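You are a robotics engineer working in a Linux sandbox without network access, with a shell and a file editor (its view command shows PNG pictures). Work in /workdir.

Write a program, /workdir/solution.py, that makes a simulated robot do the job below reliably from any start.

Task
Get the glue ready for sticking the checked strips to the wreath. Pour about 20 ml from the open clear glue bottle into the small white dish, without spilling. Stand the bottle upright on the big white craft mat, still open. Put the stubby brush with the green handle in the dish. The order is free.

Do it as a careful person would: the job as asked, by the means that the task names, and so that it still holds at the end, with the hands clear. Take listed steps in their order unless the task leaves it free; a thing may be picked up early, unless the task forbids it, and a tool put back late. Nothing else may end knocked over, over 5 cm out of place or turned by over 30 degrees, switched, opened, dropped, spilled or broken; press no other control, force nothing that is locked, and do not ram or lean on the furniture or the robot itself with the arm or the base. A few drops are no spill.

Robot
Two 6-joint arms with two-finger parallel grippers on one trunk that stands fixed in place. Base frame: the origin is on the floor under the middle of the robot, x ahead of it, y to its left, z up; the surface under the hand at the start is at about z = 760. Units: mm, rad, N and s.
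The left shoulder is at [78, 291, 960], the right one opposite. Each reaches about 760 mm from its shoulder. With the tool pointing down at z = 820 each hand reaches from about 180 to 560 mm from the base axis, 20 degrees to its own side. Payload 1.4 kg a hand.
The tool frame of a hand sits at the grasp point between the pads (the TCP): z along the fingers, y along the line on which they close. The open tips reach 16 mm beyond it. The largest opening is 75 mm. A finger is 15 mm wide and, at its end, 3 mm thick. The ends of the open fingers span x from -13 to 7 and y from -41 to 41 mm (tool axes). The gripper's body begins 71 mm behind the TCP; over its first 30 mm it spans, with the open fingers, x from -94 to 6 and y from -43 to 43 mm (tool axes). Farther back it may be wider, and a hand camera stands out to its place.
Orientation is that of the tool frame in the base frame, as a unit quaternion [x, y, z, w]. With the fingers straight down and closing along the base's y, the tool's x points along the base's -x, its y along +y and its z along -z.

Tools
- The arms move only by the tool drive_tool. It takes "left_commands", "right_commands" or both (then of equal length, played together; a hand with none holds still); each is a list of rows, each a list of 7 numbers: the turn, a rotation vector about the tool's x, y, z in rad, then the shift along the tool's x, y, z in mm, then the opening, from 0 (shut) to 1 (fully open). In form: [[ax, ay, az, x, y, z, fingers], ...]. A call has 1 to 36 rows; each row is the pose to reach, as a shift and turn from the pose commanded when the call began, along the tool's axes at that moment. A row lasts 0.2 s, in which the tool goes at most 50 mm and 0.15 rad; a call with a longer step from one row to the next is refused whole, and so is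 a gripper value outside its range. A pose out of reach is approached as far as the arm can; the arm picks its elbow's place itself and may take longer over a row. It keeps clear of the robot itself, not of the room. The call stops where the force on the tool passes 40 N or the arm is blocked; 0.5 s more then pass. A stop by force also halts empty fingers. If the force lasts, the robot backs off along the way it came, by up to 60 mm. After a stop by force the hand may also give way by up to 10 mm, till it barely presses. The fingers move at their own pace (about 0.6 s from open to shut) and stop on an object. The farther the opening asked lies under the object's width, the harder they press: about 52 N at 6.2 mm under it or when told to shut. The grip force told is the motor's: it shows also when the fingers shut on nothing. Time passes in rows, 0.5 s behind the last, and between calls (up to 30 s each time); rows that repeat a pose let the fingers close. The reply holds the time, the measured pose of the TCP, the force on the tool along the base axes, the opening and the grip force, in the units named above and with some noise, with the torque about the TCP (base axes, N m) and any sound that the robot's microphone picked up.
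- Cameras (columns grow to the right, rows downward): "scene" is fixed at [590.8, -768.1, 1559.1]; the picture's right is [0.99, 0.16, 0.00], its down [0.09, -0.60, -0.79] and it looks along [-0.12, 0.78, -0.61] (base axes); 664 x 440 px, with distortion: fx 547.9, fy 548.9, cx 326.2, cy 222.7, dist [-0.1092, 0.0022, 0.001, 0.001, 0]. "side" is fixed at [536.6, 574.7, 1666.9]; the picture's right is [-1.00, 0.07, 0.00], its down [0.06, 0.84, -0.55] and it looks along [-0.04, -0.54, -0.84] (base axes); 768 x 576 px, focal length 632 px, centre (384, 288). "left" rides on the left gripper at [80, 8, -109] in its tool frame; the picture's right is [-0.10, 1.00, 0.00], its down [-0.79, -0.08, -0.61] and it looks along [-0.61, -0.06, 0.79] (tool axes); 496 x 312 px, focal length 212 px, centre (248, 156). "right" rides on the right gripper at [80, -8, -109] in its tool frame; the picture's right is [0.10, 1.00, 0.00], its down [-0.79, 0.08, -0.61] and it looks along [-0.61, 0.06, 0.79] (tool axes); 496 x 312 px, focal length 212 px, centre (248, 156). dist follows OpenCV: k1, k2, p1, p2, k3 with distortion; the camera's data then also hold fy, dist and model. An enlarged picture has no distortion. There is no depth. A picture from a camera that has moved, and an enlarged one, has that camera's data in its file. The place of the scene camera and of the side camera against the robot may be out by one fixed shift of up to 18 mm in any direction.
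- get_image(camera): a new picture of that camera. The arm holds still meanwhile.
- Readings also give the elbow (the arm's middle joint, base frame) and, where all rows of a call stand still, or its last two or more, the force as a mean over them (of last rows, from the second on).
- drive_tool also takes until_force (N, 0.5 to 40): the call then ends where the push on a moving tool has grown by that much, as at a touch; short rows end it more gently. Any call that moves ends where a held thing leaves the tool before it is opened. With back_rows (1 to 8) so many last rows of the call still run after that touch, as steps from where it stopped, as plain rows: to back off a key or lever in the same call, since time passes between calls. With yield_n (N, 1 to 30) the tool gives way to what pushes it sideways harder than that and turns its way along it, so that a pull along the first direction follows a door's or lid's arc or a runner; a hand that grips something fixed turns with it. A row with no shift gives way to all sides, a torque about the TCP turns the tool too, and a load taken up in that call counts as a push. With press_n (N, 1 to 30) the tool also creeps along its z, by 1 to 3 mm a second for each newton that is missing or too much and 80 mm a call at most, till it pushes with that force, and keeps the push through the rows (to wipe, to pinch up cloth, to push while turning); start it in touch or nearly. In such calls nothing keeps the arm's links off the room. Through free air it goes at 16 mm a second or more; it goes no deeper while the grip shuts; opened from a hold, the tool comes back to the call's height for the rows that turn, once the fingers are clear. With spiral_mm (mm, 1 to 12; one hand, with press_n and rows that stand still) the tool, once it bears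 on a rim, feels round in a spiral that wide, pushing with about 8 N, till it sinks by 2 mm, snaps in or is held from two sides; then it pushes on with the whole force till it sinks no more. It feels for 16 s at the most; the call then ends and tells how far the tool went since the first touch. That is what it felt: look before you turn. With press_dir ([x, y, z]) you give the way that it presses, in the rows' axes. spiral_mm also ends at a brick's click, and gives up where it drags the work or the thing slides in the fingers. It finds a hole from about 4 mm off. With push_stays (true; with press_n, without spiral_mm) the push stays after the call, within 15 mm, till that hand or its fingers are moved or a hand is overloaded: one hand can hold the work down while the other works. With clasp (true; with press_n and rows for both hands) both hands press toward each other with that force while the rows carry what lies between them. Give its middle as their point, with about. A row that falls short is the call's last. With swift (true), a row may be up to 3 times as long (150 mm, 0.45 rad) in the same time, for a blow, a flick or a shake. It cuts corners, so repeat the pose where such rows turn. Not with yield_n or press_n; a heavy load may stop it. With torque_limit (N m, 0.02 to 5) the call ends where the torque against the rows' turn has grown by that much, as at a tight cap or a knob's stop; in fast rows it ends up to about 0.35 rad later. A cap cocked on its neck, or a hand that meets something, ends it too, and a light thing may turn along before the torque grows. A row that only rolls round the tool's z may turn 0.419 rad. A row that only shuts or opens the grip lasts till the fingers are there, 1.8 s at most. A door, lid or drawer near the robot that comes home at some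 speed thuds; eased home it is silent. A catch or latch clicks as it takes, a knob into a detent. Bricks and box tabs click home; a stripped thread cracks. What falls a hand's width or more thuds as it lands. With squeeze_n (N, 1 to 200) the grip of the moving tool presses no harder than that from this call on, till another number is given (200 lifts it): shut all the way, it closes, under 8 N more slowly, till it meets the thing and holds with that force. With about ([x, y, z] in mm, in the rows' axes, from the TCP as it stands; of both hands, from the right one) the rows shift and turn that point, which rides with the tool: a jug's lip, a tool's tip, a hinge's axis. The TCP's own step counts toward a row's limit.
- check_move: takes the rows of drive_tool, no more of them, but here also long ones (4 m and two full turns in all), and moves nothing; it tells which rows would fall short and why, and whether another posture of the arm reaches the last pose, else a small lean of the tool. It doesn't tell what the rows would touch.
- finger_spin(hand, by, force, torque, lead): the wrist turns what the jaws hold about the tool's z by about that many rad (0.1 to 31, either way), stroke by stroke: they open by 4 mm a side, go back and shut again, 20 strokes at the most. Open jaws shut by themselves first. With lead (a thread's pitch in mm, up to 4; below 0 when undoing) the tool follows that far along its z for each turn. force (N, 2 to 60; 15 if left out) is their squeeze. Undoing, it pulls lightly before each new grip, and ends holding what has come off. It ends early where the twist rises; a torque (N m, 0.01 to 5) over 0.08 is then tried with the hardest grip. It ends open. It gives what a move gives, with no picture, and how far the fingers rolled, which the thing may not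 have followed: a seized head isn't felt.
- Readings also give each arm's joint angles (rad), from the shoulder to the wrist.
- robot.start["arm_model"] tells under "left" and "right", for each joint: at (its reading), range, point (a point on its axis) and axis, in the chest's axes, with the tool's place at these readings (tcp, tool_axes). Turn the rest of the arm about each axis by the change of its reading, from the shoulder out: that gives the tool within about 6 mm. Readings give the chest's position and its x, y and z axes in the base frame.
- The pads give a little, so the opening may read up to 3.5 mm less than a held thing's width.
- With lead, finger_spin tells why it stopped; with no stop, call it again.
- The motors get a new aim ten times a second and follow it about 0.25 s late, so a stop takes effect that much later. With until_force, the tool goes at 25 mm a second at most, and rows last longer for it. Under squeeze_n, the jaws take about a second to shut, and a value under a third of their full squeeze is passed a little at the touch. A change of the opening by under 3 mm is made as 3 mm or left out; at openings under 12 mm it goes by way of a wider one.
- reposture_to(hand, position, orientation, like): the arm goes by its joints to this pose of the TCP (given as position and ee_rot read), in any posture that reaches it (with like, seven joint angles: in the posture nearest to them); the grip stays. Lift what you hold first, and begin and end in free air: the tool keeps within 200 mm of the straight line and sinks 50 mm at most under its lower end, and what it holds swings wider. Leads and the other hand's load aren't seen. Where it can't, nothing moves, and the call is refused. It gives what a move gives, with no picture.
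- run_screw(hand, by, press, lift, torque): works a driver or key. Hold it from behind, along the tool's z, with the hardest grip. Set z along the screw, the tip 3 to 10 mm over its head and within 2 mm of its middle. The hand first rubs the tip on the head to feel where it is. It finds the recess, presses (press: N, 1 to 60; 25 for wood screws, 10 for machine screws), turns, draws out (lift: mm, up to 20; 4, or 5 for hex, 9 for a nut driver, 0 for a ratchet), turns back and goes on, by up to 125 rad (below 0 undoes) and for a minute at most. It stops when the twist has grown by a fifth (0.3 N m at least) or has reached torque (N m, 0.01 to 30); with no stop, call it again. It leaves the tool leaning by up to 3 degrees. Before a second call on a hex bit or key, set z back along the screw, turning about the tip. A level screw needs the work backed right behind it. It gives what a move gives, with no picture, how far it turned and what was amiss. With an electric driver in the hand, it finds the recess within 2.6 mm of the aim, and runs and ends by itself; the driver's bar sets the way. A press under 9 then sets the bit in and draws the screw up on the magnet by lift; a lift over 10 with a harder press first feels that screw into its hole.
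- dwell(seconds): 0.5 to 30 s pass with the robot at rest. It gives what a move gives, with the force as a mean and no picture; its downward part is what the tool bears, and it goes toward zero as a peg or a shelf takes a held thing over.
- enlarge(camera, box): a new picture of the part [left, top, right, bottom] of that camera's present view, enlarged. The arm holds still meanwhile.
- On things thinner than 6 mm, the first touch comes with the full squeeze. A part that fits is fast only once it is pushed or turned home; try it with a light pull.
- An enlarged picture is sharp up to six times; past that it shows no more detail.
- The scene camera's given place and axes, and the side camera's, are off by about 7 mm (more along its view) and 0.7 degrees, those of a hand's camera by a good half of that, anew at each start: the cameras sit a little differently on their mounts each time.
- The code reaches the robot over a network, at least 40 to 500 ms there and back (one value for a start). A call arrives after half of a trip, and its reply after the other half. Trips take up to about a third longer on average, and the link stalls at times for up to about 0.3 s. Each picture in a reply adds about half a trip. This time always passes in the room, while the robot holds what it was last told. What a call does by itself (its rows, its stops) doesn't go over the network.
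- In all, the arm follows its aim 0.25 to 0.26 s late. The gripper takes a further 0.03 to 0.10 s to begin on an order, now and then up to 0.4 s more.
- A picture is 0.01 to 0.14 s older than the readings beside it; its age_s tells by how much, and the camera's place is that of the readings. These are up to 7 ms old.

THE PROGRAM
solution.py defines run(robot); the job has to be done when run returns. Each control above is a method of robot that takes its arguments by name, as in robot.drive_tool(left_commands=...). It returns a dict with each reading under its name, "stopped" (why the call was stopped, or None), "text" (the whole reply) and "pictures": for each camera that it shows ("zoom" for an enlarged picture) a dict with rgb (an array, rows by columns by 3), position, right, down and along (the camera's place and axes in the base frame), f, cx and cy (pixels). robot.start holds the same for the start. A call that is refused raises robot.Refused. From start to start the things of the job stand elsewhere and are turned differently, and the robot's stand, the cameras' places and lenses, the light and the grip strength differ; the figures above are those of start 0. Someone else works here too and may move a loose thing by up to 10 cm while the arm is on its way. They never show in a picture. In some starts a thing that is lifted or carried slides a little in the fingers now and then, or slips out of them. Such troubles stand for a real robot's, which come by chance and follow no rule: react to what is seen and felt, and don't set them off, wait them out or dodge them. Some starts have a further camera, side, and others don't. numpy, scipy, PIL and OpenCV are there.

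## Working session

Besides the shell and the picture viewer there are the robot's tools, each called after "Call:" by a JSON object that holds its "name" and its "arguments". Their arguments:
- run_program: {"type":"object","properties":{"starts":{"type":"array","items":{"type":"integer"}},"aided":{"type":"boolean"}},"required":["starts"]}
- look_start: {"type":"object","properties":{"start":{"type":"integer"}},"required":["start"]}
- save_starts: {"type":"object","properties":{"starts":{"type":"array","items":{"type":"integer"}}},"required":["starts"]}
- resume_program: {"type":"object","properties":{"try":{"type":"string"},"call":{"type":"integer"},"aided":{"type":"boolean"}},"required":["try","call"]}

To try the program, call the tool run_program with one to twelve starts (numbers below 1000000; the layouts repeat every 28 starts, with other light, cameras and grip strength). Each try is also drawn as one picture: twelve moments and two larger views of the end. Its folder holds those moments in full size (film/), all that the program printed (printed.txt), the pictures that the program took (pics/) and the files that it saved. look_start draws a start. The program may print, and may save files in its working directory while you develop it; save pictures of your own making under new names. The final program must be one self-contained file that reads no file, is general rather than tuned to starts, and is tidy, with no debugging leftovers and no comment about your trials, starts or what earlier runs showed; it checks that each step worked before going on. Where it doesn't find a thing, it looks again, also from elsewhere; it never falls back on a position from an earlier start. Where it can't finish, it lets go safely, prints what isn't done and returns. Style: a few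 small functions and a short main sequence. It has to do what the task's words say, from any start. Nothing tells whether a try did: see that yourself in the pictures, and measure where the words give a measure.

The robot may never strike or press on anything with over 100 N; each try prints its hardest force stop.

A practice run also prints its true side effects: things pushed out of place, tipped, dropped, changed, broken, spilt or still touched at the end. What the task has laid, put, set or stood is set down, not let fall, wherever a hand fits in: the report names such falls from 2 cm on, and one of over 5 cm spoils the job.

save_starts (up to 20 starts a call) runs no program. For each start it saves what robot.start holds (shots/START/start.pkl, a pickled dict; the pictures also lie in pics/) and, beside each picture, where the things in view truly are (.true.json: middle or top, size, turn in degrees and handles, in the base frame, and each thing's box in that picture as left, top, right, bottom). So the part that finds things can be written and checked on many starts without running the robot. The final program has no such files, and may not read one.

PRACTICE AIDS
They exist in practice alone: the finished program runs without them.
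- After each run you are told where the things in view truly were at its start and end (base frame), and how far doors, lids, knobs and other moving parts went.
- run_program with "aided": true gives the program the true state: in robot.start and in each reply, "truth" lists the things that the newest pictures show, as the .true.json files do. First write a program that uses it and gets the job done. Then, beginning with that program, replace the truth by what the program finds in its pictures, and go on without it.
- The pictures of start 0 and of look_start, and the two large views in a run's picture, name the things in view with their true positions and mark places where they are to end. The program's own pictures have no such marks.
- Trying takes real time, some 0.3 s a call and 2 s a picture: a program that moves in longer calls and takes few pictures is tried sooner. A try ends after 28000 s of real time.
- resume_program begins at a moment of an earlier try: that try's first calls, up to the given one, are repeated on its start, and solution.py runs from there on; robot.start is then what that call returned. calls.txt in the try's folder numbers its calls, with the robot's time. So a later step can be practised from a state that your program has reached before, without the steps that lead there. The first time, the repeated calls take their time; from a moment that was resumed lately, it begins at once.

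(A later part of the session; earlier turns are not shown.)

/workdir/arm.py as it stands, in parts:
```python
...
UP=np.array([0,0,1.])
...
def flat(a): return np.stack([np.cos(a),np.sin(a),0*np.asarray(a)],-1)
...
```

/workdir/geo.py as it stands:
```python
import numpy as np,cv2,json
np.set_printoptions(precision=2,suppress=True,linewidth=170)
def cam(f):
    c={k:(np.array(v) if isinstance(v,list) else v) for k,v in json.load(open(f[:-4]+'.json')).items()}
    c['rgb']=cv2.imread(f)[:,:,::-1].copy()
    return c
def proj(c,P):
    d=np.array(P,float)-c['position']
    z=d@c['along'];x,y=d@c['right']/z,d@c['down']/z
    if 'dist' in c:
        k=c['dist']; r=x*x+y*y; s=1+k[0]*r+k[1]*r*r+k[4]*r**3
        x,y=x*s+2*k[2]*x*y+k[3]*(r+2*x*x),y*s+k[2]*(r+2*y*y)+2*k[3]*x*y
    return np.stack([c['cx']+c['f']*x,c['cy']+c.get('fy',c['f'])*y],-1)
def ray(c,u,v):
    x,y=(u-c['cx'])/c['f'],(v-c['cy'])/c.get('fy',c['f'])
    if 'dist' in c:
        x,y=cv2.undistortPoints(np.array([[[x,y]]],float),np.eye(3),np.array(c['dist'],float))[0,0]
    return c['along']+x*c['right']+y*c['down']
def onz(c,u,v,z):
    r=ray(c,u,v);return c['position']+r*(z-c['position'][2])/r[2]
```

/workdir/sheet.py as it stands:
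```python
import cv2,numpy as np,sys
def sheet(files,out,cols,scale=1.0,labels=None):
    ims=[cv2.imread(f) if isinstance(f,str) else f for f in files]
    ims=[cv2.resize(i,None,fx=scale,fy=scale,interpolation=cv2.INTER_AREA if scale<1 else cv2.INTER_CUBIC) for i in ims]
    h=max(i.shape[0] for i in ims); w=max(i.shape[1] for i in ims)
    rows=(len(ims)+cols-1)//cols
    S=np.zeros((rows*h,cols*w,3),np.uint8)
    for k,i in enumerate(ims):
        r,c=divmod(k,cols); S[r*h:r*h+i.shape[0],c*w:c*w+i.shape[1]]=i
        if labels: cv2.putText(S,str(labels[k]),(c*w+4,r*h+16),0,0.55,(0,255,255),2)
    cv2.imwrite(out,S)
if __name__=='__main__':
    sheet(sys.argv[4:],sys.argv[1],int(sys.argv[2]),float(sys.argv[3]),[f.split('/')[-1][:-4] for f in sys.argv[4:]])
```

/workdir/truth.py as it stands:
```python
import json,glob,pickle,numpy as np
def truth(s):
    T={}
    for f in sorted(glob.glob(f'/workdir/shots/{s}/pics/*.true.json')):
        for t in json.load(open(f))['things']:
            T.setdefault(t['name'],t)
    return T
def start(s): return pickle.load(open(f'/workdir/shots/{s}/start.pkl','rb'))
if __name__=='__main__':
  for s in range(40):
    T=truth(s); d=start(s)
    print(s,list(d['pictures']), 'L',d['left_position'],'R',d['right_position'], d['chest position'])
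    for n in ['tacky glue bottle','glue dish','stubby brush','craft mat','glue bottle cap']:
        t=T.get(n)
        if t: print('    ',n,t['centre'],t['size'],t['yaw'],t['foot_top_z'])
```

View /workdir/v/a.png

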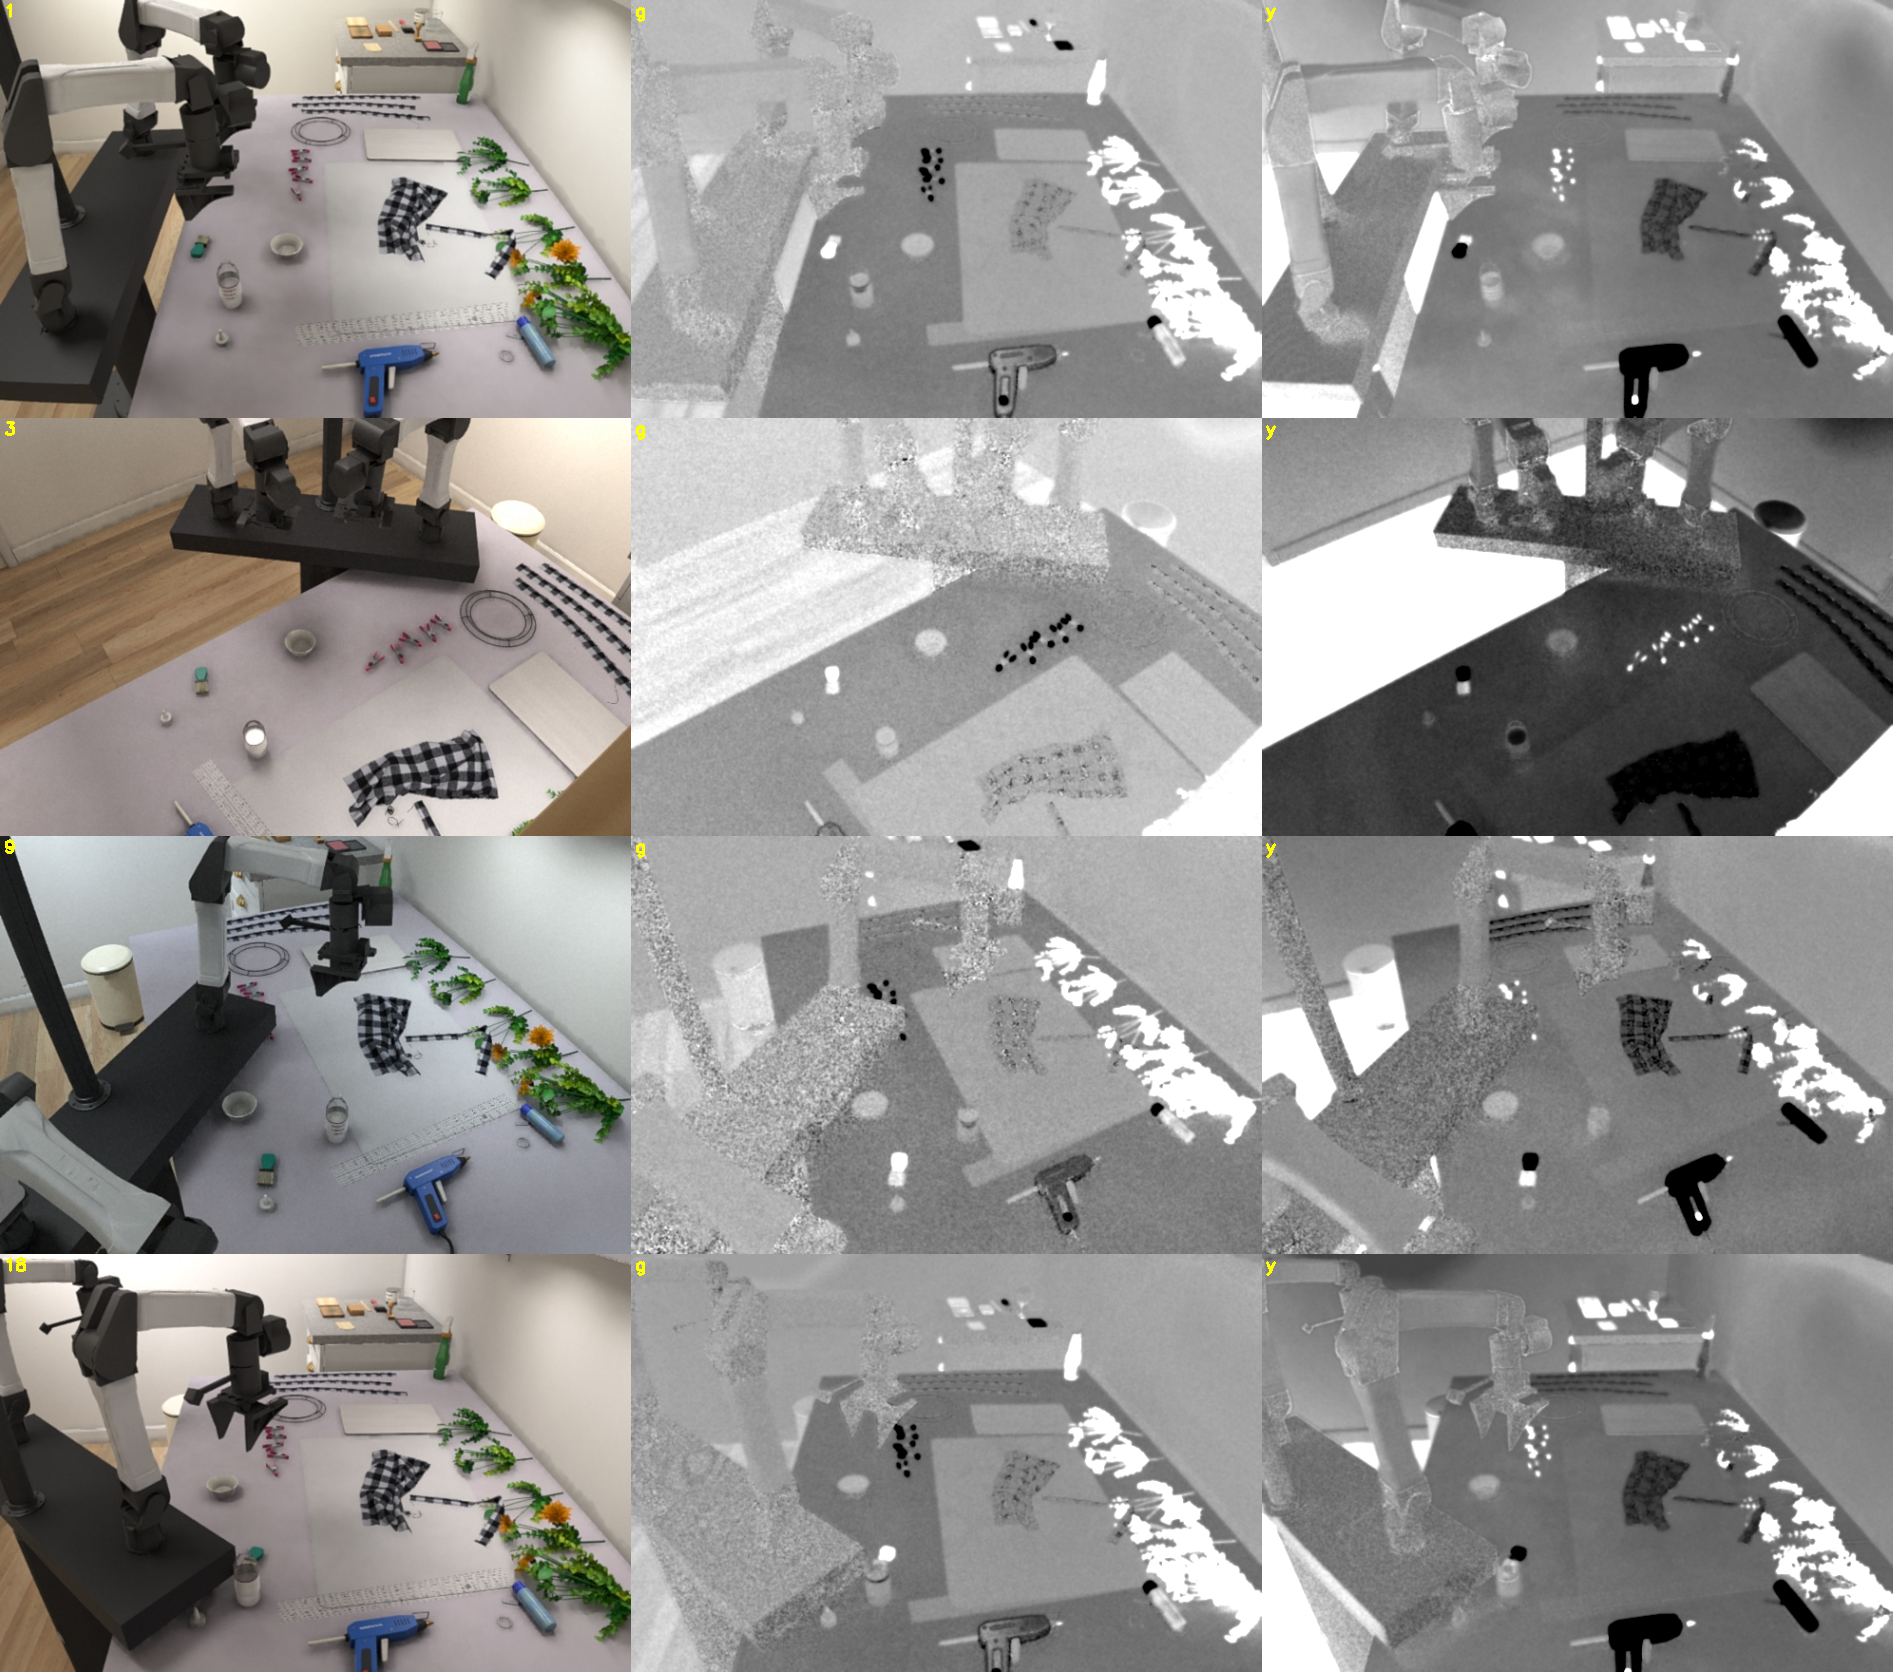

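```bash
cd /workdir && ls runs/00[3-6]*/pics/*.png | tr '\n' ' ' | sed 's/runs\///g; s/pics\///g; s/.png//g' | fold -w 220; python3 - <<'E'
from truth import *
for s in (0,20,5):
    T=truth(s)
    for n in ['tacky glue bottle','glue dish','stubby brush','glue bottle cap','glue gun','spring clamp','clear ruler']:
        print(T.get(n))
print(sorted({n for s in range(40) for n in truth(s)}))
E
```

```text
003_start0/000_left 003_start0/000_right 003_start0/000_scene 003_start0/000_side 003_start0/001_zoom 003_start0/002_zoom 003_start0/003_zoom 003_start0/004_zoom 003_start0/005_zoom 003_start0/006_zoom 003_start0/010_rig
ht 003_start0/011_zoom 004_start2/000_left 004_start2/000_right 004_start2/000_scene 004_start2/000_side 004_start2/002_zoom 004_start2/003_zoom 004_start2/006_zoom 004_start2/007_zoom 004_start2/008_zoom 004_start2/009_
right 004_start2/011_zoom 004_start2/012_zoom 004_start2/013_right 005_start0/000_left 005_start0/000_right 005_start0/000_scene 005_start0/000_side 005_start0/006_right 005_start0/009_right 005_start0/010_zoom 005_start
0/011_zoom 005_start0/013_right 005_start0/015_right 005_start0/016_zoom 005_start0/017_zoom 005_start0/021_zoom 005_start0/022_zoom 005_start0/023_right 005_start0/024_left 005_start0/026_zoom 005_start0/027_zoom 005_st
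art0/029_zoom 005_start0/030_zoom 005_start0/033_zoom 005_start0/034_zoom 005_start0/036_zoom 005_start0/037_zoom 005_start0/039_zoom 005_start0/040_zoom 005_start0/042_zoom 005_start0/043_zoom 005_start0/045_zoom 005_st
art0/046_zoom 005_start0/049_zoom 005_start0/050_zoom 005_start0/052_zoom 005_start0/053_zoom 005_start0/055_zoom 005_start0/056_zoom 005_start0/058_zoom 005_start0/059_zoom 005_start0/061_zoom 005_start0/062_zoom 005_st
art0/065_zoom 005_start0/066_zoom 005_start0/068_zoom 005_start0/069_zoom 005_start0/072_zoom 005_start0/073_zoom 005_start0/079_zoom 005_start0/080_zoom 005_start0/081_zoom 005_start0/082_zoom 006_start0/000_left 006_st
art0/000_right 006_start0/000_scene 006_start0/000_side 006_start0/003_left 006_start0/009_right 006_start0/012_right 006_start0/013_zoom 006_start0/014_zoom 006_start0/016_right 006_start0/018_right 006_start0/019_zoom 
006_start0/020_zoom 006_start0/025_zoom 006_start0/026_zoom 006_start0/027_right 006_start0/028_left 006_start0/030_zoom 006_start0/031_zoom 006_start0/032_zoom 006_start0/034_zoom 006_start0/035_zoom 006_start0/036_zoom
 006_start0/038_zoom 006_start0/039_zoom 006_start0/040_zoom 006_start0/043_zoom 006_start0/044_zoom 006_start0/045_zoom 006_start0/047_zoom 006_start0/048_zoom 006_start0/049_zoom 006_start0/051_zoom 006_start0/052_zoom
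 006_start0/053_zoom 006_start0/055_zoom 006_start0/056_zoom 006_start0/057_zoom 006_start0/060_zoom 006_start0/061_zoom 006_start0/062_zoom 006_start0/064_zoom 006_start0/065_zoom 006_start0/066_zoom 006_start0/068_zoom
 006_start0/069_zoom 006_start0/070_zoom 006_start0/072_zoom 006_start0/073_zoom 006_start0/074_zoom 006_start0/076_zoom 006_start0/077_zoom 006_start0/079_zoom 006_start0/082_zoom 006_start0/083_zoom 006_start0/084_zoom
 006_start0/090_zoom 006_start0/091_zoom 006_start0/092_zoom 006_start0/093_zoom {'name': 'tacky glue bottle', 'centre': [399.0, -186.0, 818.0], 'size': [45.0, 45.0, 116.0], 'yaw': 26.0, 'tilt': 0, 'foot_top_z': [760.0, 876.0], 'box': [12, 137, 82, 193]}
{'name': 'glue dish', 'centre': [399.0, 126.0, 775.0], 'size': [76.0, 74.0, 29.0], 'yaw': 29.0, 'tilt': 0, 'foot_top_z': [760.0, 789.0], 'box': [206, 117, 249, 155]}
{'name': 'stubby brush', 'centre': [381.0, -19.0, 767.0], 'size': [69.0, 29.0, 14.0], 'yaw': -60.0, 'tilt': 0, 'foot_top_z': [760.0, 774.0], 'box': [128, 115, 166, 147]}
{'name': 'glue bottle cap', 'centre': [350.0, -280.0, 779.0], 'size': [26.0, 26.0, 38.0], 'yaw': -90.0, 'tilt': 0, 'foot_top_z': [760.0, 798.0], 'box': [0, 122, 14, 138]}
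None
{'name': 'spring clamp', 'centre': [493.0, 205.0, 765.0], 'size': [59.0, 13.0, 11.0], 'yaw': -75.0, 'tilt': 0, 'foot_top_z': [760.0, 771.0], 'box': [259, 159, 286, 174]}
None
{'name': 'tacky glue bottle', 'centre': [386.0, -240.0, 818.0], 'size': [45.0, 45.0, 116.0], 'yaw': 61.0, 'tilt': 0, 'foot_top_z': [760.0, 876.0], 'box': [39, 128, 102, 185]}
{'name': 'glue dish', 'centre': [378.0, -46.0, 775.0], 'size': [76.0, 74.0, 29.0], 'yaw': -22.0, 'tilt': 0, 'foot_top_z': [760.0, 789.0], 'box': [162, 113, 205, 150]}
{'name': 'stubby brush', 'centre': [384.0, -164.0, 767.0], 'size': [69.0, 29.0, 14.0], 'yaw': -6.0, 'tilt': 0, 'foot_top_z': [760.0, 774.0], 'box': [112, 118, 141, 153]}
{'name': 'glue bottle cap', 'centre': [300.0, -280.0, 779.0], 'size': [26.0, 26.0, 38.0], 'yaw': -90.0, 'tilt': 0, 'foot_top_z': [760.0, 798.0], 'box': [20, 90, 49, 108]}
{'name': 'glue gun', 'centre': [636.0, -382.0, 774.0], 'size': [167.0, 140.0, 28.0], 'yaw': 6.0, 'tilt': 1, 'foot_top_z': [759.0, 788.0], 'box': [45, 198, 109, 224]}
{'name': 'spring clamp', 'centre': [443.0, 205.0, 765.0], 'size': [59.0, 13.0, 11.0], 'yaw': -75.0, 'tilt': 0, 'foot_top_z': [760.0, 771.0], 'box': [322, 138, 335, 146]}
{'name': 'clear ruler', 'centre': [673.0, -247.0, 763.0], 'size': [51.0, 457.0, 1.0], 'yaw': -85.0, 'tilt': 0, 'foot_top_z': [762.0, 763.0], 'box': [84, 160, 129, 203]}
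{'name': 'tacky glue bottle', 'centre': [371.0, -169.0, 818.0], 'size': [45.0, 45.0, 116.0], 'yaw': -139.0, 'tilt': 0, 'foot_top_z': [760.0, 876.0], 'box': [0, 126, 75, 182]}
{'name': 'glue dish', 'centre': [288.0, 101.0, 775.0], 'size': [76.0, 74.0, 29.0], 'yaw': 3.0, 'tilt': 0, 'foot_top_z': [760.0, 789.0], 'box': [169, 43, 222, 98]}
{'name': 'stubby brush', 'centre': [276.0, -29.0, 767.0], 'size': [69.0, 29.0, 14.0], 'yaw': -77.0, 'tilt': 0, 'foot_top_z': [760.0, 774.0], 'box': [84, 55, 137, 91]}
{'name': 'glue bottle cap', 'centre': [300.0, -230.0, 779.0], 'size': [26.0, 26.0, 38.0], 'yaw': -90.0, 'tilt': 0, 'foot_top_z': [760.0, 798.0], 'box': [0, 96, 10, 112]}
None
{'name': 'spring clamp', 'centre': [443.0, 255.0, 765.0], 'size': [59.0, 13.0, 11.0], 'yaw': -75.0, 'tilt': 0, 'foot_top_z': [760.0, 771.0], 'box': [282, 137, 305, 152]}
None
['check fabric', 'clear ruler', 'craft mat', 'far fabric edge', 'fifth clamp jaw', 'first clamp jaw', 'fourth clamp jaw', 'glue bottle cap', 'glue dish', 'glue gun', 'glue gun switch', 'glue gun trigger', 'glue stick', 'loose thread', 'narrow fabric strip', 'near fabric edge', 'second clamp jaw', 'sponge', 'spring clamp', 'stubby brush', 'tacky glue bottle', 'third clamp jaw', 'thread tangle', 'wire wreath ring']
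```

```bash
cd /workdir && cat > prof.py <<'E'
from geo import *
from sheet import sheet
from scipy.optimize import least_squares
ims=[]
for f,B in(('runs/008_start20/pics/003_zoom.png',[386,-240,760]),('runs/008_start20/pics/004_zoom.png',[386,-240,760]),('runs/003_start0/pics/001_zoom.png',[399,-186,760]),('runs/003_start0/pics/002_zoom.png',[399,-186,760])):
    c=cam(f);B=np.array(B,float);v=c['position']-B-[0,0,60];d=np.linalg.norm(v);v/=d
    r=np.cross([0,0,1],v);r/=np.linalg.norm(r);u=np.cross(v,r);print(np.degrees(np.arcsin(v[2])),d)
    X,Y=np.meshgrid(np.arange(-45,45,.2),np.arange(80,-80,-.2))
    uv=proj(c,B+[0,0,60]+X[...,None]*r+Y[...,None]*u).astype(np.float32)
    ims.append(cv2.remap(c['rgb'][...,::-1].copy(),uv[...,0]-.5,uv[...,1]-.5,cv2.INTER_CUBIC))
sheet(ims,'v/a.png',4,1)
E
python3 prof.py
```

```text
38.82946589176008 1268.4119007641011
47.21763955361787 991.2267803081189
50.33342205278376 960.1543938346582
50.33342205278376 960.1543938346582
```

View /workdir/v/a.png

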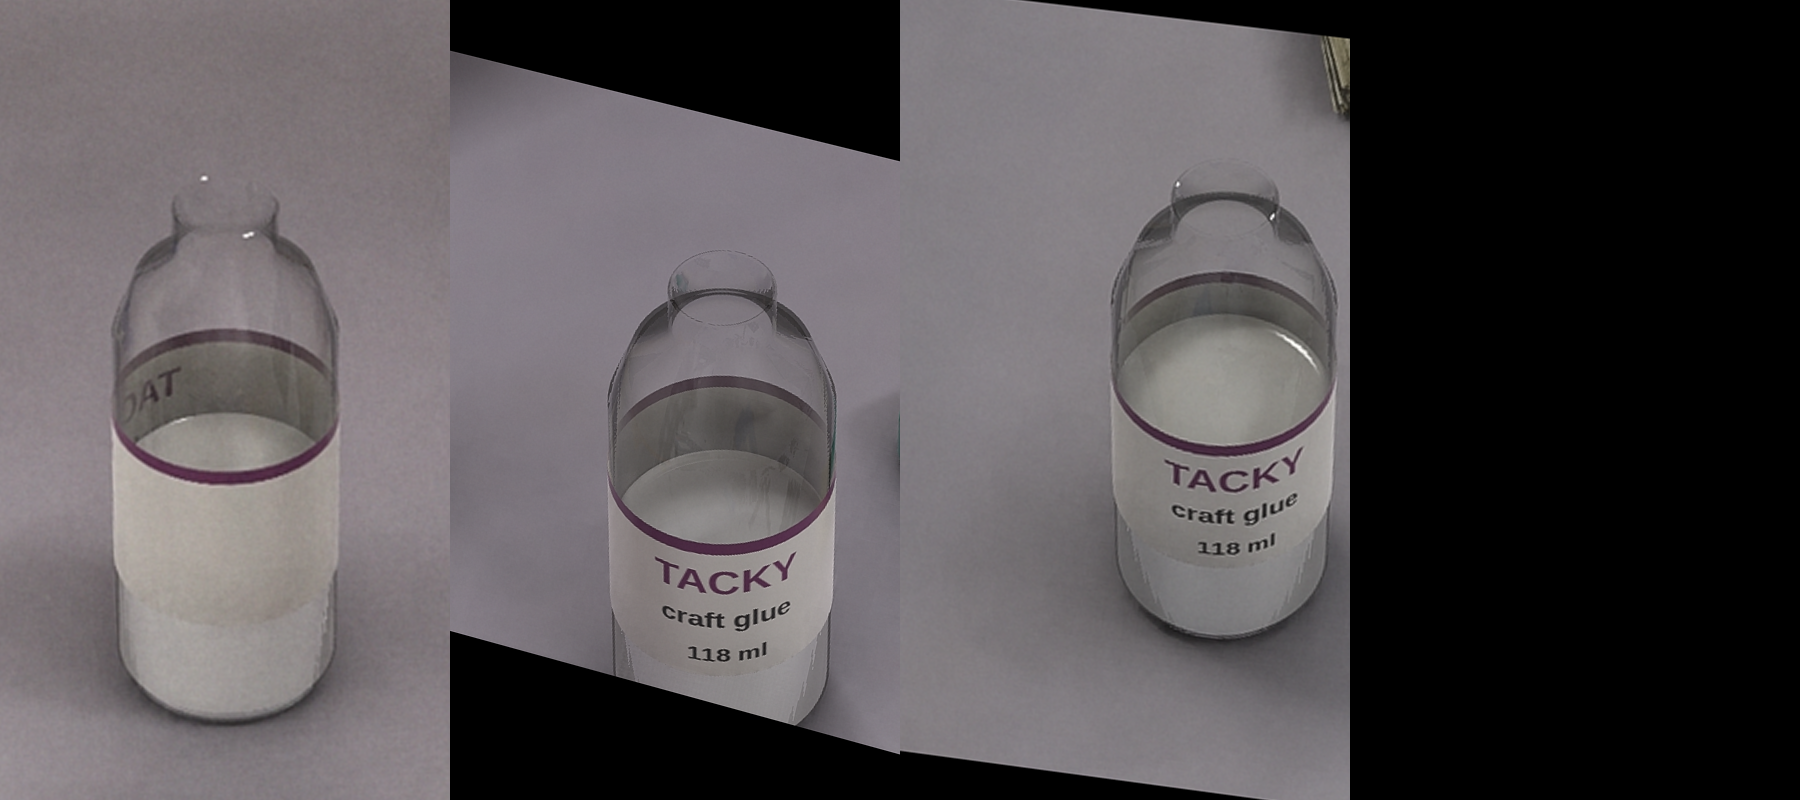

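```bash
cd /workdir && cat > prof.py <<'E'
from geo import *
from sheet import sheet
def rect(f,B,zc,w=45,h=80,k=.2):
    c=cam(f);B=np.array(B,float);v=c['position']-B-[0,0,zc];d=np.linalg.norm(v);v/=d
    r=np.cross([0,0,1],v);r/=np.linalg.norm(r);u=np.cross(v,r);print(np.degrees(np.arcsin(v[2])),d)
    X,Y=np.meshgrid(np.arange(-w,w,k),np.arange(h,-h,-k))
    uv=proj(c,B+[0,0,zc]+X[...,None]*r+Y[...,None]*u).astype(np.float32)
    return cv2.remap(c['rgb'][...,::-1].copy(),uv[...,0]-.5,uv[...,1]-.5,cv2.INTER_CUBIC)
if __name__=='__main__':
    P='runs/008_start20/pics/%03d_zoom.png'
    ims=[rect(P%3,[386,-240,760],60,45,55),rect(P%105,[394,-238,760],60,45,55),rect(P%4,[386,-240,760],60,45,55),rect(P%106,[394,-238,760],60,45,55)]
    ims+=[rect(P%i,D,15,45,55) for i,D in((5,[378,-46,760]),(108,[375,-44,760]),(6,[398,-56,760]),(107,[395,-54,760]))]
    sheet([np.clip((i.astype(float)-50)*1.7,0,255).astype(np.uint8) for i in ims],'v/a.png',4,1)
E
python3 prof.py
```

```text
38.82946589176008 1268.4119007641011
38.88996960191416 1266.750626603358
47.21763955361787 991.2267803081189
47.46164987851285 987.3443826750623
46.60794944239452 1156.3708531435752
46.67589997074996 1155.076599191586
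44.83368771950636 1095.6649716040026
44.703108508480966 1098.185198406899
```

View /workdir/v/a.png

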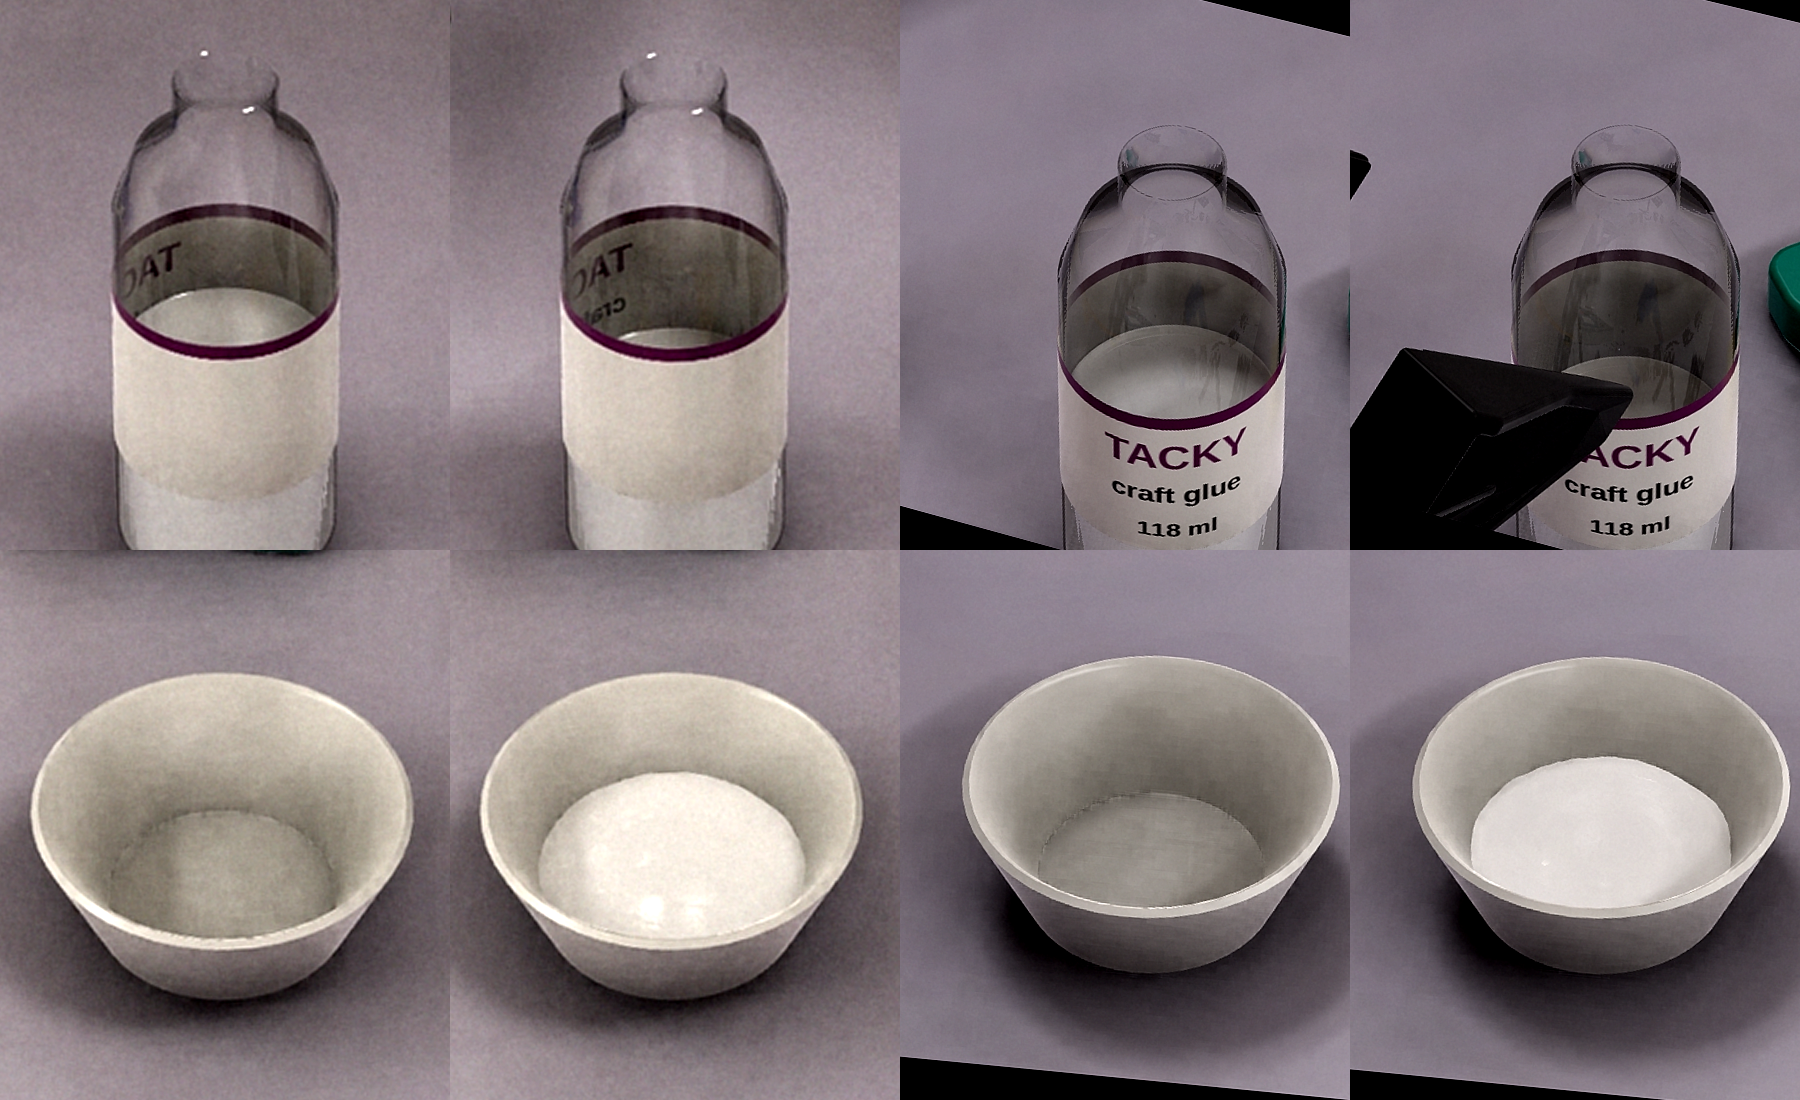

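```bash
cd /workdir && cat > see.py <<'E'
import numpy as np,cv2
from arm import *
def project(pic,P):
    d=P-pic['position'];z=np.maximum(d@pic['along'],1)
    x,y=d@pic['right']/z,d@pic['down']/z
    k=pic.get('dist',(0,0));r=np.minimum(x*x+y*y,2);s=1+k[0]*r+k[1]*r*r
    return np.stack([pic['cx']-.5+pic['f']*x*s,pic['cy']-.5+pic.get('fy',pic['f'])*y*s],-1)
def blur(a,s): return cv2.GaussianBlur(a,(0,0),s)
def sample(img,uv,fill=0.):
    flat_uv=uv.reshape(-1,2).astype(np.float32);n=len(flat_uv)
    m=np.resize(flat_uv,(n//1024+1,1024,2))
    out=cv2.remap(img,m,None,cv2.INTER_LINEAR,borderMode=cv2.BORDER_CONSTANT,borderValue=(fill,)*4)
    return out.reshape(-1,*img.shape[2:])[:n].reshape(uv.shape[:-1]+img.shape[2:])
def shades(pic,s=.7):
    r,g,b=np.moveaxis(np.log(blur(pic['rgb'].astype(np.float32),s)+12),-1,0)
    return (r+g+b)/3,g-(r+b)/2,r-b
def edges(pic,s,eps=.012):
    L,G,_=shades(pic,max(.6,s/2))
    g=[cv2.Sobel(a,cv2.CV_32F,1,0)+1j*cv2.Sobel(a,cv2.CV_32F,0,1) for a in(L/8,blur(G,max(1,s))*3/8)]
    J=sum(a*a for a in g);E=sum(np.abs(a)**2 for a in g)
    J=blur(np.dstack([J.real,J.imag]),s)
    return J/(np.sqrt(blur(E,s)*blur(E,3*s))+(eps/max(1,s/1.2))**2)[...,None]
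def ring(r,z,a0,a1,n): return [(r,z,a,0,0,1) for a in np.radians(np.linspace(a0,a1,n))]
def outline(kind,eye,foot):
    """points and tangents"""
    v=eye-foot;a=np.arctan2(v[:,1],v[:,0])[:,None];rho=np.hypot(v[:,0],v[:,1])[:,None];h=v[:,2:]
    pts,tan=[],[]
    for r,z,span,n in kind['rings']:
        t=a+np.radians(span)*(np.arange(n)-(n-1)/2)/n*2
        pts.append(r*flat(t)+z*UP);tan.append(flat(t+np.pi/2))
    for r,z,lean in kind['sides']:
        c=(r-np.tan(lean)*(h-z))/np.maximum(rho,1)
        t=a+np.arccos(np.clip(c,-1,1))*[-1,1]
        pts.append(r*flat(t)+z*UP);tan.append(np.where(np.abs(c)[...,None]<1,np.cos(lean)*UP-np.sin(lean)*flat(t),flat(t+np.pi/2)))
    return foot[:,None]+np.concatenate(pts,1),np.concatenate(tan,1)
BOTTLE=dict(rings=[(22.6,64.5,180,24),(21.5,1.5,70,8),(10.3,116,180,8)],sides=[(22.5,z,0) for z in(10,22,34,46,58,74,84)]+[(21.2,92,.3),(19.3,98,.4),(16,102.5,.8),(12.5,105,1.0)])
DISH=dict(rings=[(37.3,28.5,180,36)],sides=[(25+.43*z,z,-.41) for z in(6,14,22)])
def fit(field,pic,kind,foot):
    P,T=outline(kind,np.array(pic['position']),foot)
    uv=project(pic,P);t=project(pic,P+T)-uv;t=t[...,0]+1j*t[...,1];t=t*t/np.maximum(np.abs(t)**2,1e-9)
    f=sample(field,uv)
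    return -(f[...,0]*t.real+f[...,1]*t.imag)
def grid(centre,half,step):
    ax=[np.arange(-int(h/step),int(h/step)+1)*step for h in half]
    return centre+np.stack(np.meshgrid(*ax,indexing='ij'),-1).reshape(-1,3)
E
cat > t1.py <<'E'
from see import *
from geo import cam
from truth import truth
import sys,time
for camn in sys.argv[1:]:
 for s in range(0,40,1):
    c=cam(f'shots/{s}/pics/000_{camn}.png');T=truth(s);out=f'{camn} {s:2d}'
    G=grid(np.array([450,-100,760.]),(330,450,0),4);F=edges(c,1.0)
    for kind,n in((BOTTLE,'tacky glue bottle'),(DISH,'glue dish')):
        t=time.time();sc=fit(F,c,kind,G).mean(1);d=np.linalg.norm(G[:,:2]-T[n]['centre'][:2],axis=1)
        i=np.argmax(np.where(d<45,sc,-1));far=np.linalg.norm(G-G[i],axis=1)>30;j=np.argmax(np.where(far,sc,-1))
        out+=f' | {sc[i]:.2f} {d[i]:3.0f}mm  other {sc[j]:.2f} {d[j]:3.0f} {"***" if sc[j]>sc[i] else "   "}'
    print(out,round(time.time()-t,2))
E
python3 t1.py scene side
```

```text
scene  0 | 0.77  21mm  other 0.38 142     | 1.04  21mm  other 0.60 390     0.51
scene  1 | 0.75  19mm  other 0.36 357     | 1.02  22mm  other 0.57 292     0.56
scene  2 | 0.82  21mm  other 0.36  52     | 0.92  20mm  other 0.62  65     0.52
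scene  3 | 0.80   9mm  other 0.49 250     | 1.09  12mm  other 0.64 503     0.54
scene  4 | 0.76  21mm  other 0.44 484     | 1.09  17mm  other 0.52  34     0.5
scene  5 | 0.75   4mm  other 0.38 113     | 0.95  16mm  other 0.69  60     0.49
scene  6 | 0.65  13mm  other 0.41 195     | 1.14  14mm  other 0.61  43     0.55
scene  7 | 0.64  18mm  other 0.42 317     | 1.18  19mm  other 0.58  40     0.54
scene  8 | 0.75  14mm  other 0.36  23     | 1.09  11mm  other 0.49  30     0.58
scene  9 | 0.81   2mm  other 0.44 179     | 1.26  10mm  other 0.59 237     0.54
scene 10 | 0.76   3mm  other 0.52  45     | 1.31   7mm  other 0.50  40     0.5
scene 11 | 0.73  33mm  other 0.44 411     | 1.19  26mm  other 0.57 615     0.47
scene 12 | 0.78   5mm  other 0.46  29     | 0.91   7mm  other 0.74  46     0.47
scene 13 | 0.76  25mm  other 0.52  20     | 1.01  23mm  other 0.72  14     0.63
scene 14 | 0.70   6mm  other 0.30 305     | 0.88   8mm  other 0.71  46     0.51
scene 15 | 0.66  28mm  other 0.44 339     | 1.08  26mm  other 0.59 354     0.58
scene 16 | 0.85  17mm  other 0.47 265     | 1.18  21mm  other 0.52 291     0.54
scene 17 | 0.62  12mm  other 0.44 398     | 1.09  13mm  other 0.69  39     0.53
scene 18 | 0.73   4mm  other 0.41 533     | 0.81  13mm  other 0.74  55     0.52
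scene 19 | 0.63  20mm  other 0.48 358     | 0.94  27mm  other 0.59 393     0.52
scene 20 | 0.81   8mm  other 0.38  44     | 1.14   6mm  other 0.59  36     0.54
scene 21 | 0.68  10mm  other 0.41  36     | 1.20  10mm  other 0.73  36     0.53
scene 22 | 0.71  12mm  other 0.40 380     | 1.09  16mm  other 0.48 176     0.58
scene 23 | 0.78  26mm  other 0.44 228     | 1.11  36mm  other 0.61 485     0.47
scene 24 | 0.80   9mm  other 0.35 154     | 1.14  10mm  other 0.45 151     0.54
scene 25 | 0.74   7mm  other 0.37  43     | 1.03   8mm  other 0.60  50     0.46
scene 26 | 0.76  16mm  other 0.52  46     | 1.26  18mm  other 0.65  48     0.49
scene 27 | 0.78   6mm  other 0.42 310     | 1.12   9mm  other 0.64 673     0.45
scene 28 | 0.78  22mm  other 0.36  23     | 0.86  30mm  other 0.53  26     0.56
scene 29 | 0.72  25mm  other 0.41 274     | 1.03  28mm  other 0.51 247     0.51
scene 30 | 0.74  13mm  other 0.37  52     | 1.06  12mm  other 0.59 538     0.49
scene 31 | 0.78  12mm  other 0.45  32     | 1.11  16mm  other 0.59  32     0.57
scene 32 | 0.70   1mm  other 0.43 205     | 1.13   4mm  other 0.57 260     0.43
scene 33 | 0.44  30mm  other 0.37 298     | 1.15  24mm  other 0.56  54     0.49
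scene 34 | 0.63  17mm  other 0.46  28     | 1.08  13mm  other 0.58 515     0.51
scene 35 | 0.51   9mm  other 0.38 203     | 1.12   7mm  other 0.59 119     0.47
scene 36 | 0.81  11mm  other 0.52  41     | 1.16  13mm  other 0.49 343     0.47
scene 37 | 0.81  17mm  other 0.39 158     | 1.28  23mm  other 0.60  55     0.49
scene 38 | 0.73  15mm  other 0.42 407     | 1.19  15mm  other 0.67 528     0.65
scene 39 | 0.83  15mm  other 0.30  47     | 1.02  22mm  other 0.55 228     0.5
side  0 | 0.78   9mm  other 0.48 346     | 1.24   9mm  other 0.59 346     0.49
side  1 | 0.78   1mm  other 0.46  47     | 1.19   1mm  other 0.56  43     0.52
side  2 | 0.84   5mm  other 0.48  45     | 1.25   4mm  other 0.72  37     0.6
side  3 | 0.80  12mm  other 0.46 296     | 1.16   9mm  other 0.46 301     0.48
side  4 | 0.85  12mm  other 0.40 382     | 1.03  13mm  other 0.50 157     0.49
side  5 | 0.85   7mm  other 0.41  39     | 1.19   2mm  other 0.69  35     0.49
side  6 | 0.90   4mm  other 0.42 136     | 1.21   2mm  other 0.52  31     0.74
side  7 | 0.74  13mm  other 0.50  48     | 1.22  16mm  other 0.59  45     0.53
side  8 | 0.72  22mm  other 0.38 326     | 1.15  19mm  other 0.43 266     0.55
side  9 | 0.78  18mm  other 0.36 181     | 1.26  16mm  other 0.50  21     0.52
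side 10 | 0.83  14mm  other 0.44  40     | 1.21  13mm  other 0.49  26     0.57
side 11 | 0.79   6mm  other 0.44  32     | 1.26   9mm  other 0.48 303     0.66
side 12 | 0.78   1mm  other 0.35 218     | 1.06   4mm  other 0.63  39     0.49
side 13 | 0.81   2mm  other 0.45 430     | 1.23   3mm  other 0.79  29     0.48
side 14 | 0.91  10mm  other 0.41 307     | 1.11   9mm  other 0.51 249     0.59
side 15 | 0.80   6mm  other 0.37  36     | 1.10  11mm  other 0.59  50     0.51
side 16 | 0.80  12mm  other 0.48 528     | 1.27  10mm  other 0.52 362     0.55
side 17 | 0.79  17mm  other 0.36  51     | 1.16  19mm  other 0.63  58     0.52
side 18 | 0.76   8mm  other 0.41 461     | 1.05   2mm  other 0.67  46     0.61
side 19 | 0.79   9mm  other 0.43  94     | 1.22  14mm  other 0.72  46     0.52
side 20 | 0.89  24mm  other 0.40  56     | 1.20  25mm  other 0.56  64     0.54
side 21 | 0.42   4mm  other 0.39 403     | 1.25   4mm  other 0.52 429     0.48
side 22 | 0.81   4mm  other 0.45 173     | 1.12  10mm  other 0.52 366     0.55
side 23 | 0.81   2mm  other 0.49 335     | 1.29   4mm  other 0.56 280     0.56
side 24 | 0.76   9mm  other 0.36  46     | 1.25  16mm  other 0.47  41     0.54
side 25 | 0.74  26mm  other 0.45  17     | 1.15  25mm  other 0.57 622     0.5
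side 26 | 0.70  20mm  other 0.50  23     | 1.35  22mm  other 0.62  52     0.54
side 27 | 0.83   2mm  other 0.35 142     | 1.19   2mm  other 0.57  35     0.63
side 28 | 0.84  10mm  other 0.42  43     | 1.15  10mm  other 0.56  22     0.57
side 29 | 0.80  12mm  other 0.45  35     | 1.14  11mm  other 0.49  25     0.53
side 30 | 0.82   6mm  other 0.34  40     | 1.12   3mm  other 0.48  40     0.56
side 31 | 0.79  11mm  other 0.50 288     | 1.20  12mm  other 0.48 318     0.56
side 32 | 0.72  21mm  other 0.43 269     | 1.31  26mm  other 0.53 229     0.53
side 33 | 0.83  19mm  other 0.42 304     | 1.05  29mm  other 0.67  73     0.48
side 34 | 0.81  18mm  other 0.36  57     | 1.09  26mm  other 0.54  56     0.57
side 35 | 0.84   7mm  other 0.34  45     | 1.03   7mm  other 0.60 320     0.66
side 36 | 0.81  13mm  other 0.36 373     | 1.04  11mm  other 0.53  58     0.5
side 37 | 0.84  15mm  other 0.41 177     | 1.12  13mm  other 0.57 384     0.52
side 38 | 0.82   9mm  other 0.35  77     | 1.27  13mm  other 0.51 312     0.49
side 39 | 0.80  18mm  other 0.41  38     | 1.17  16mm  other 0.51  46     0.58
```

```bash
cd /workdir && cat >> see.py <<'E'
def locate(pic,kind,guess,half,slack):
    best=np.array([guess],float);span=np.array([half,half,slack],float)
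    scale=pic['f']/np.linalg.norm(guess+kind.get('mid',30)*UP-pic['position'])
    for step in(4,1.5,.5):
        F=edges(pic,max(1,.4*step*scale))
        G=np.concatenate([grid(b,span,step) for b in best]);s=fit(F,pic,kind,G).mean(1)
        best=G[np.argsort(-s)[:1]];span=np.array([1,1,slack>0])*step*1.6
    return best[0],s.max()
def moved(pic,R,t=0):
    return {**pic,'position':(pic['position']-t)@R,**{k:np.array(pic[k])@R for k in('right','down','along')}}
E
cat > dbg.py <<'E'
from see import *
from geo import cam
from sheet import sheet
def draw(pic,kind,foot,k=2,text=''):
    im=cv2.resize(pic['rgb'][...,::-1].copy(),None,fx=k,fy=k,interpolation=cv2.INTER_CUBIC)
    for f in np.atleast_2d(foot):
        P,T=outline(kind,np.array(pic['position']),f[None])
        for u in project(pic,P)[0]: cv2.circle(im,tuple(((u+.5)*k-.5).round().astype(int).tolist()),1,(0,0,255),-1)
    cv2.putText(im,text,(4,im.shape[0]-8),0,.5,(0,255,0),1)
    return im
E
cat > t2.py <<'E'
from dbg import *
import glob,time
def pic(i): return cam(glob.glob(f'runs/008_start20/pics/{i:03d}*.png')[0])
ims=[]
for i in(10,12,13,16,20,21):
    c=pic(i);t=time.time();p,s=locate(c,BOTTLE,np.array([386,-240,760.]),30,20);print(i,p,s,time.time()-t);ims.append(draw(c,BOTTLE,p,1.25,f'{i} {s:.2f}'))
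for i in(27,29,34,45,84,97):
    c=pic(i);t=time.time();p,s=locate(c,DISH,np.array([378,-46,760.]),30,30);print(i,p,s,time.time()-t);ims.append(draw(c,DISH,p,1.25,f'{i} {s:.2f}'))
sheet(ims,'v/a.png',3)
E
python3 t2.py
```

```text
10 [ 373. -248.  772.] 0.8239634595159112 0.13453459739685059
12 [ 373.5 -240.   753. ] 0.8387885098183405 0.11894726753234863
13 [ 373.5 -240.   753. ] 0.775690516239221 0.1420726776123047
16 [ 378.  -237.   766.5] 0.8036808506795348 0.11970043182373047
20 [ 383.5 -236.   734.5] 0.8030472390310225 0.1277773380279541
21 [ 383.5 -234.5  763.5] 0.6245029985980792 0.13947796821594238
27 [374.5 -44.  762. ] 1.068891990558502 0.10889720916748047
29 [376.  -37.5 765.5] 0.6790904646068121 0.11364102363586426
34 [376.  -36.  766.5] 0.5575769981866069 0.12069892883300781
45 [377.  -34.  766.5] 0.434679041866158 0.132645845413208
84 [380.  -35.5 766. ] 0.40313051604990796 0.1388380527496338
97 [372.5 -43.  763. ] 0.9343440435283228 0.11667823791503906
```

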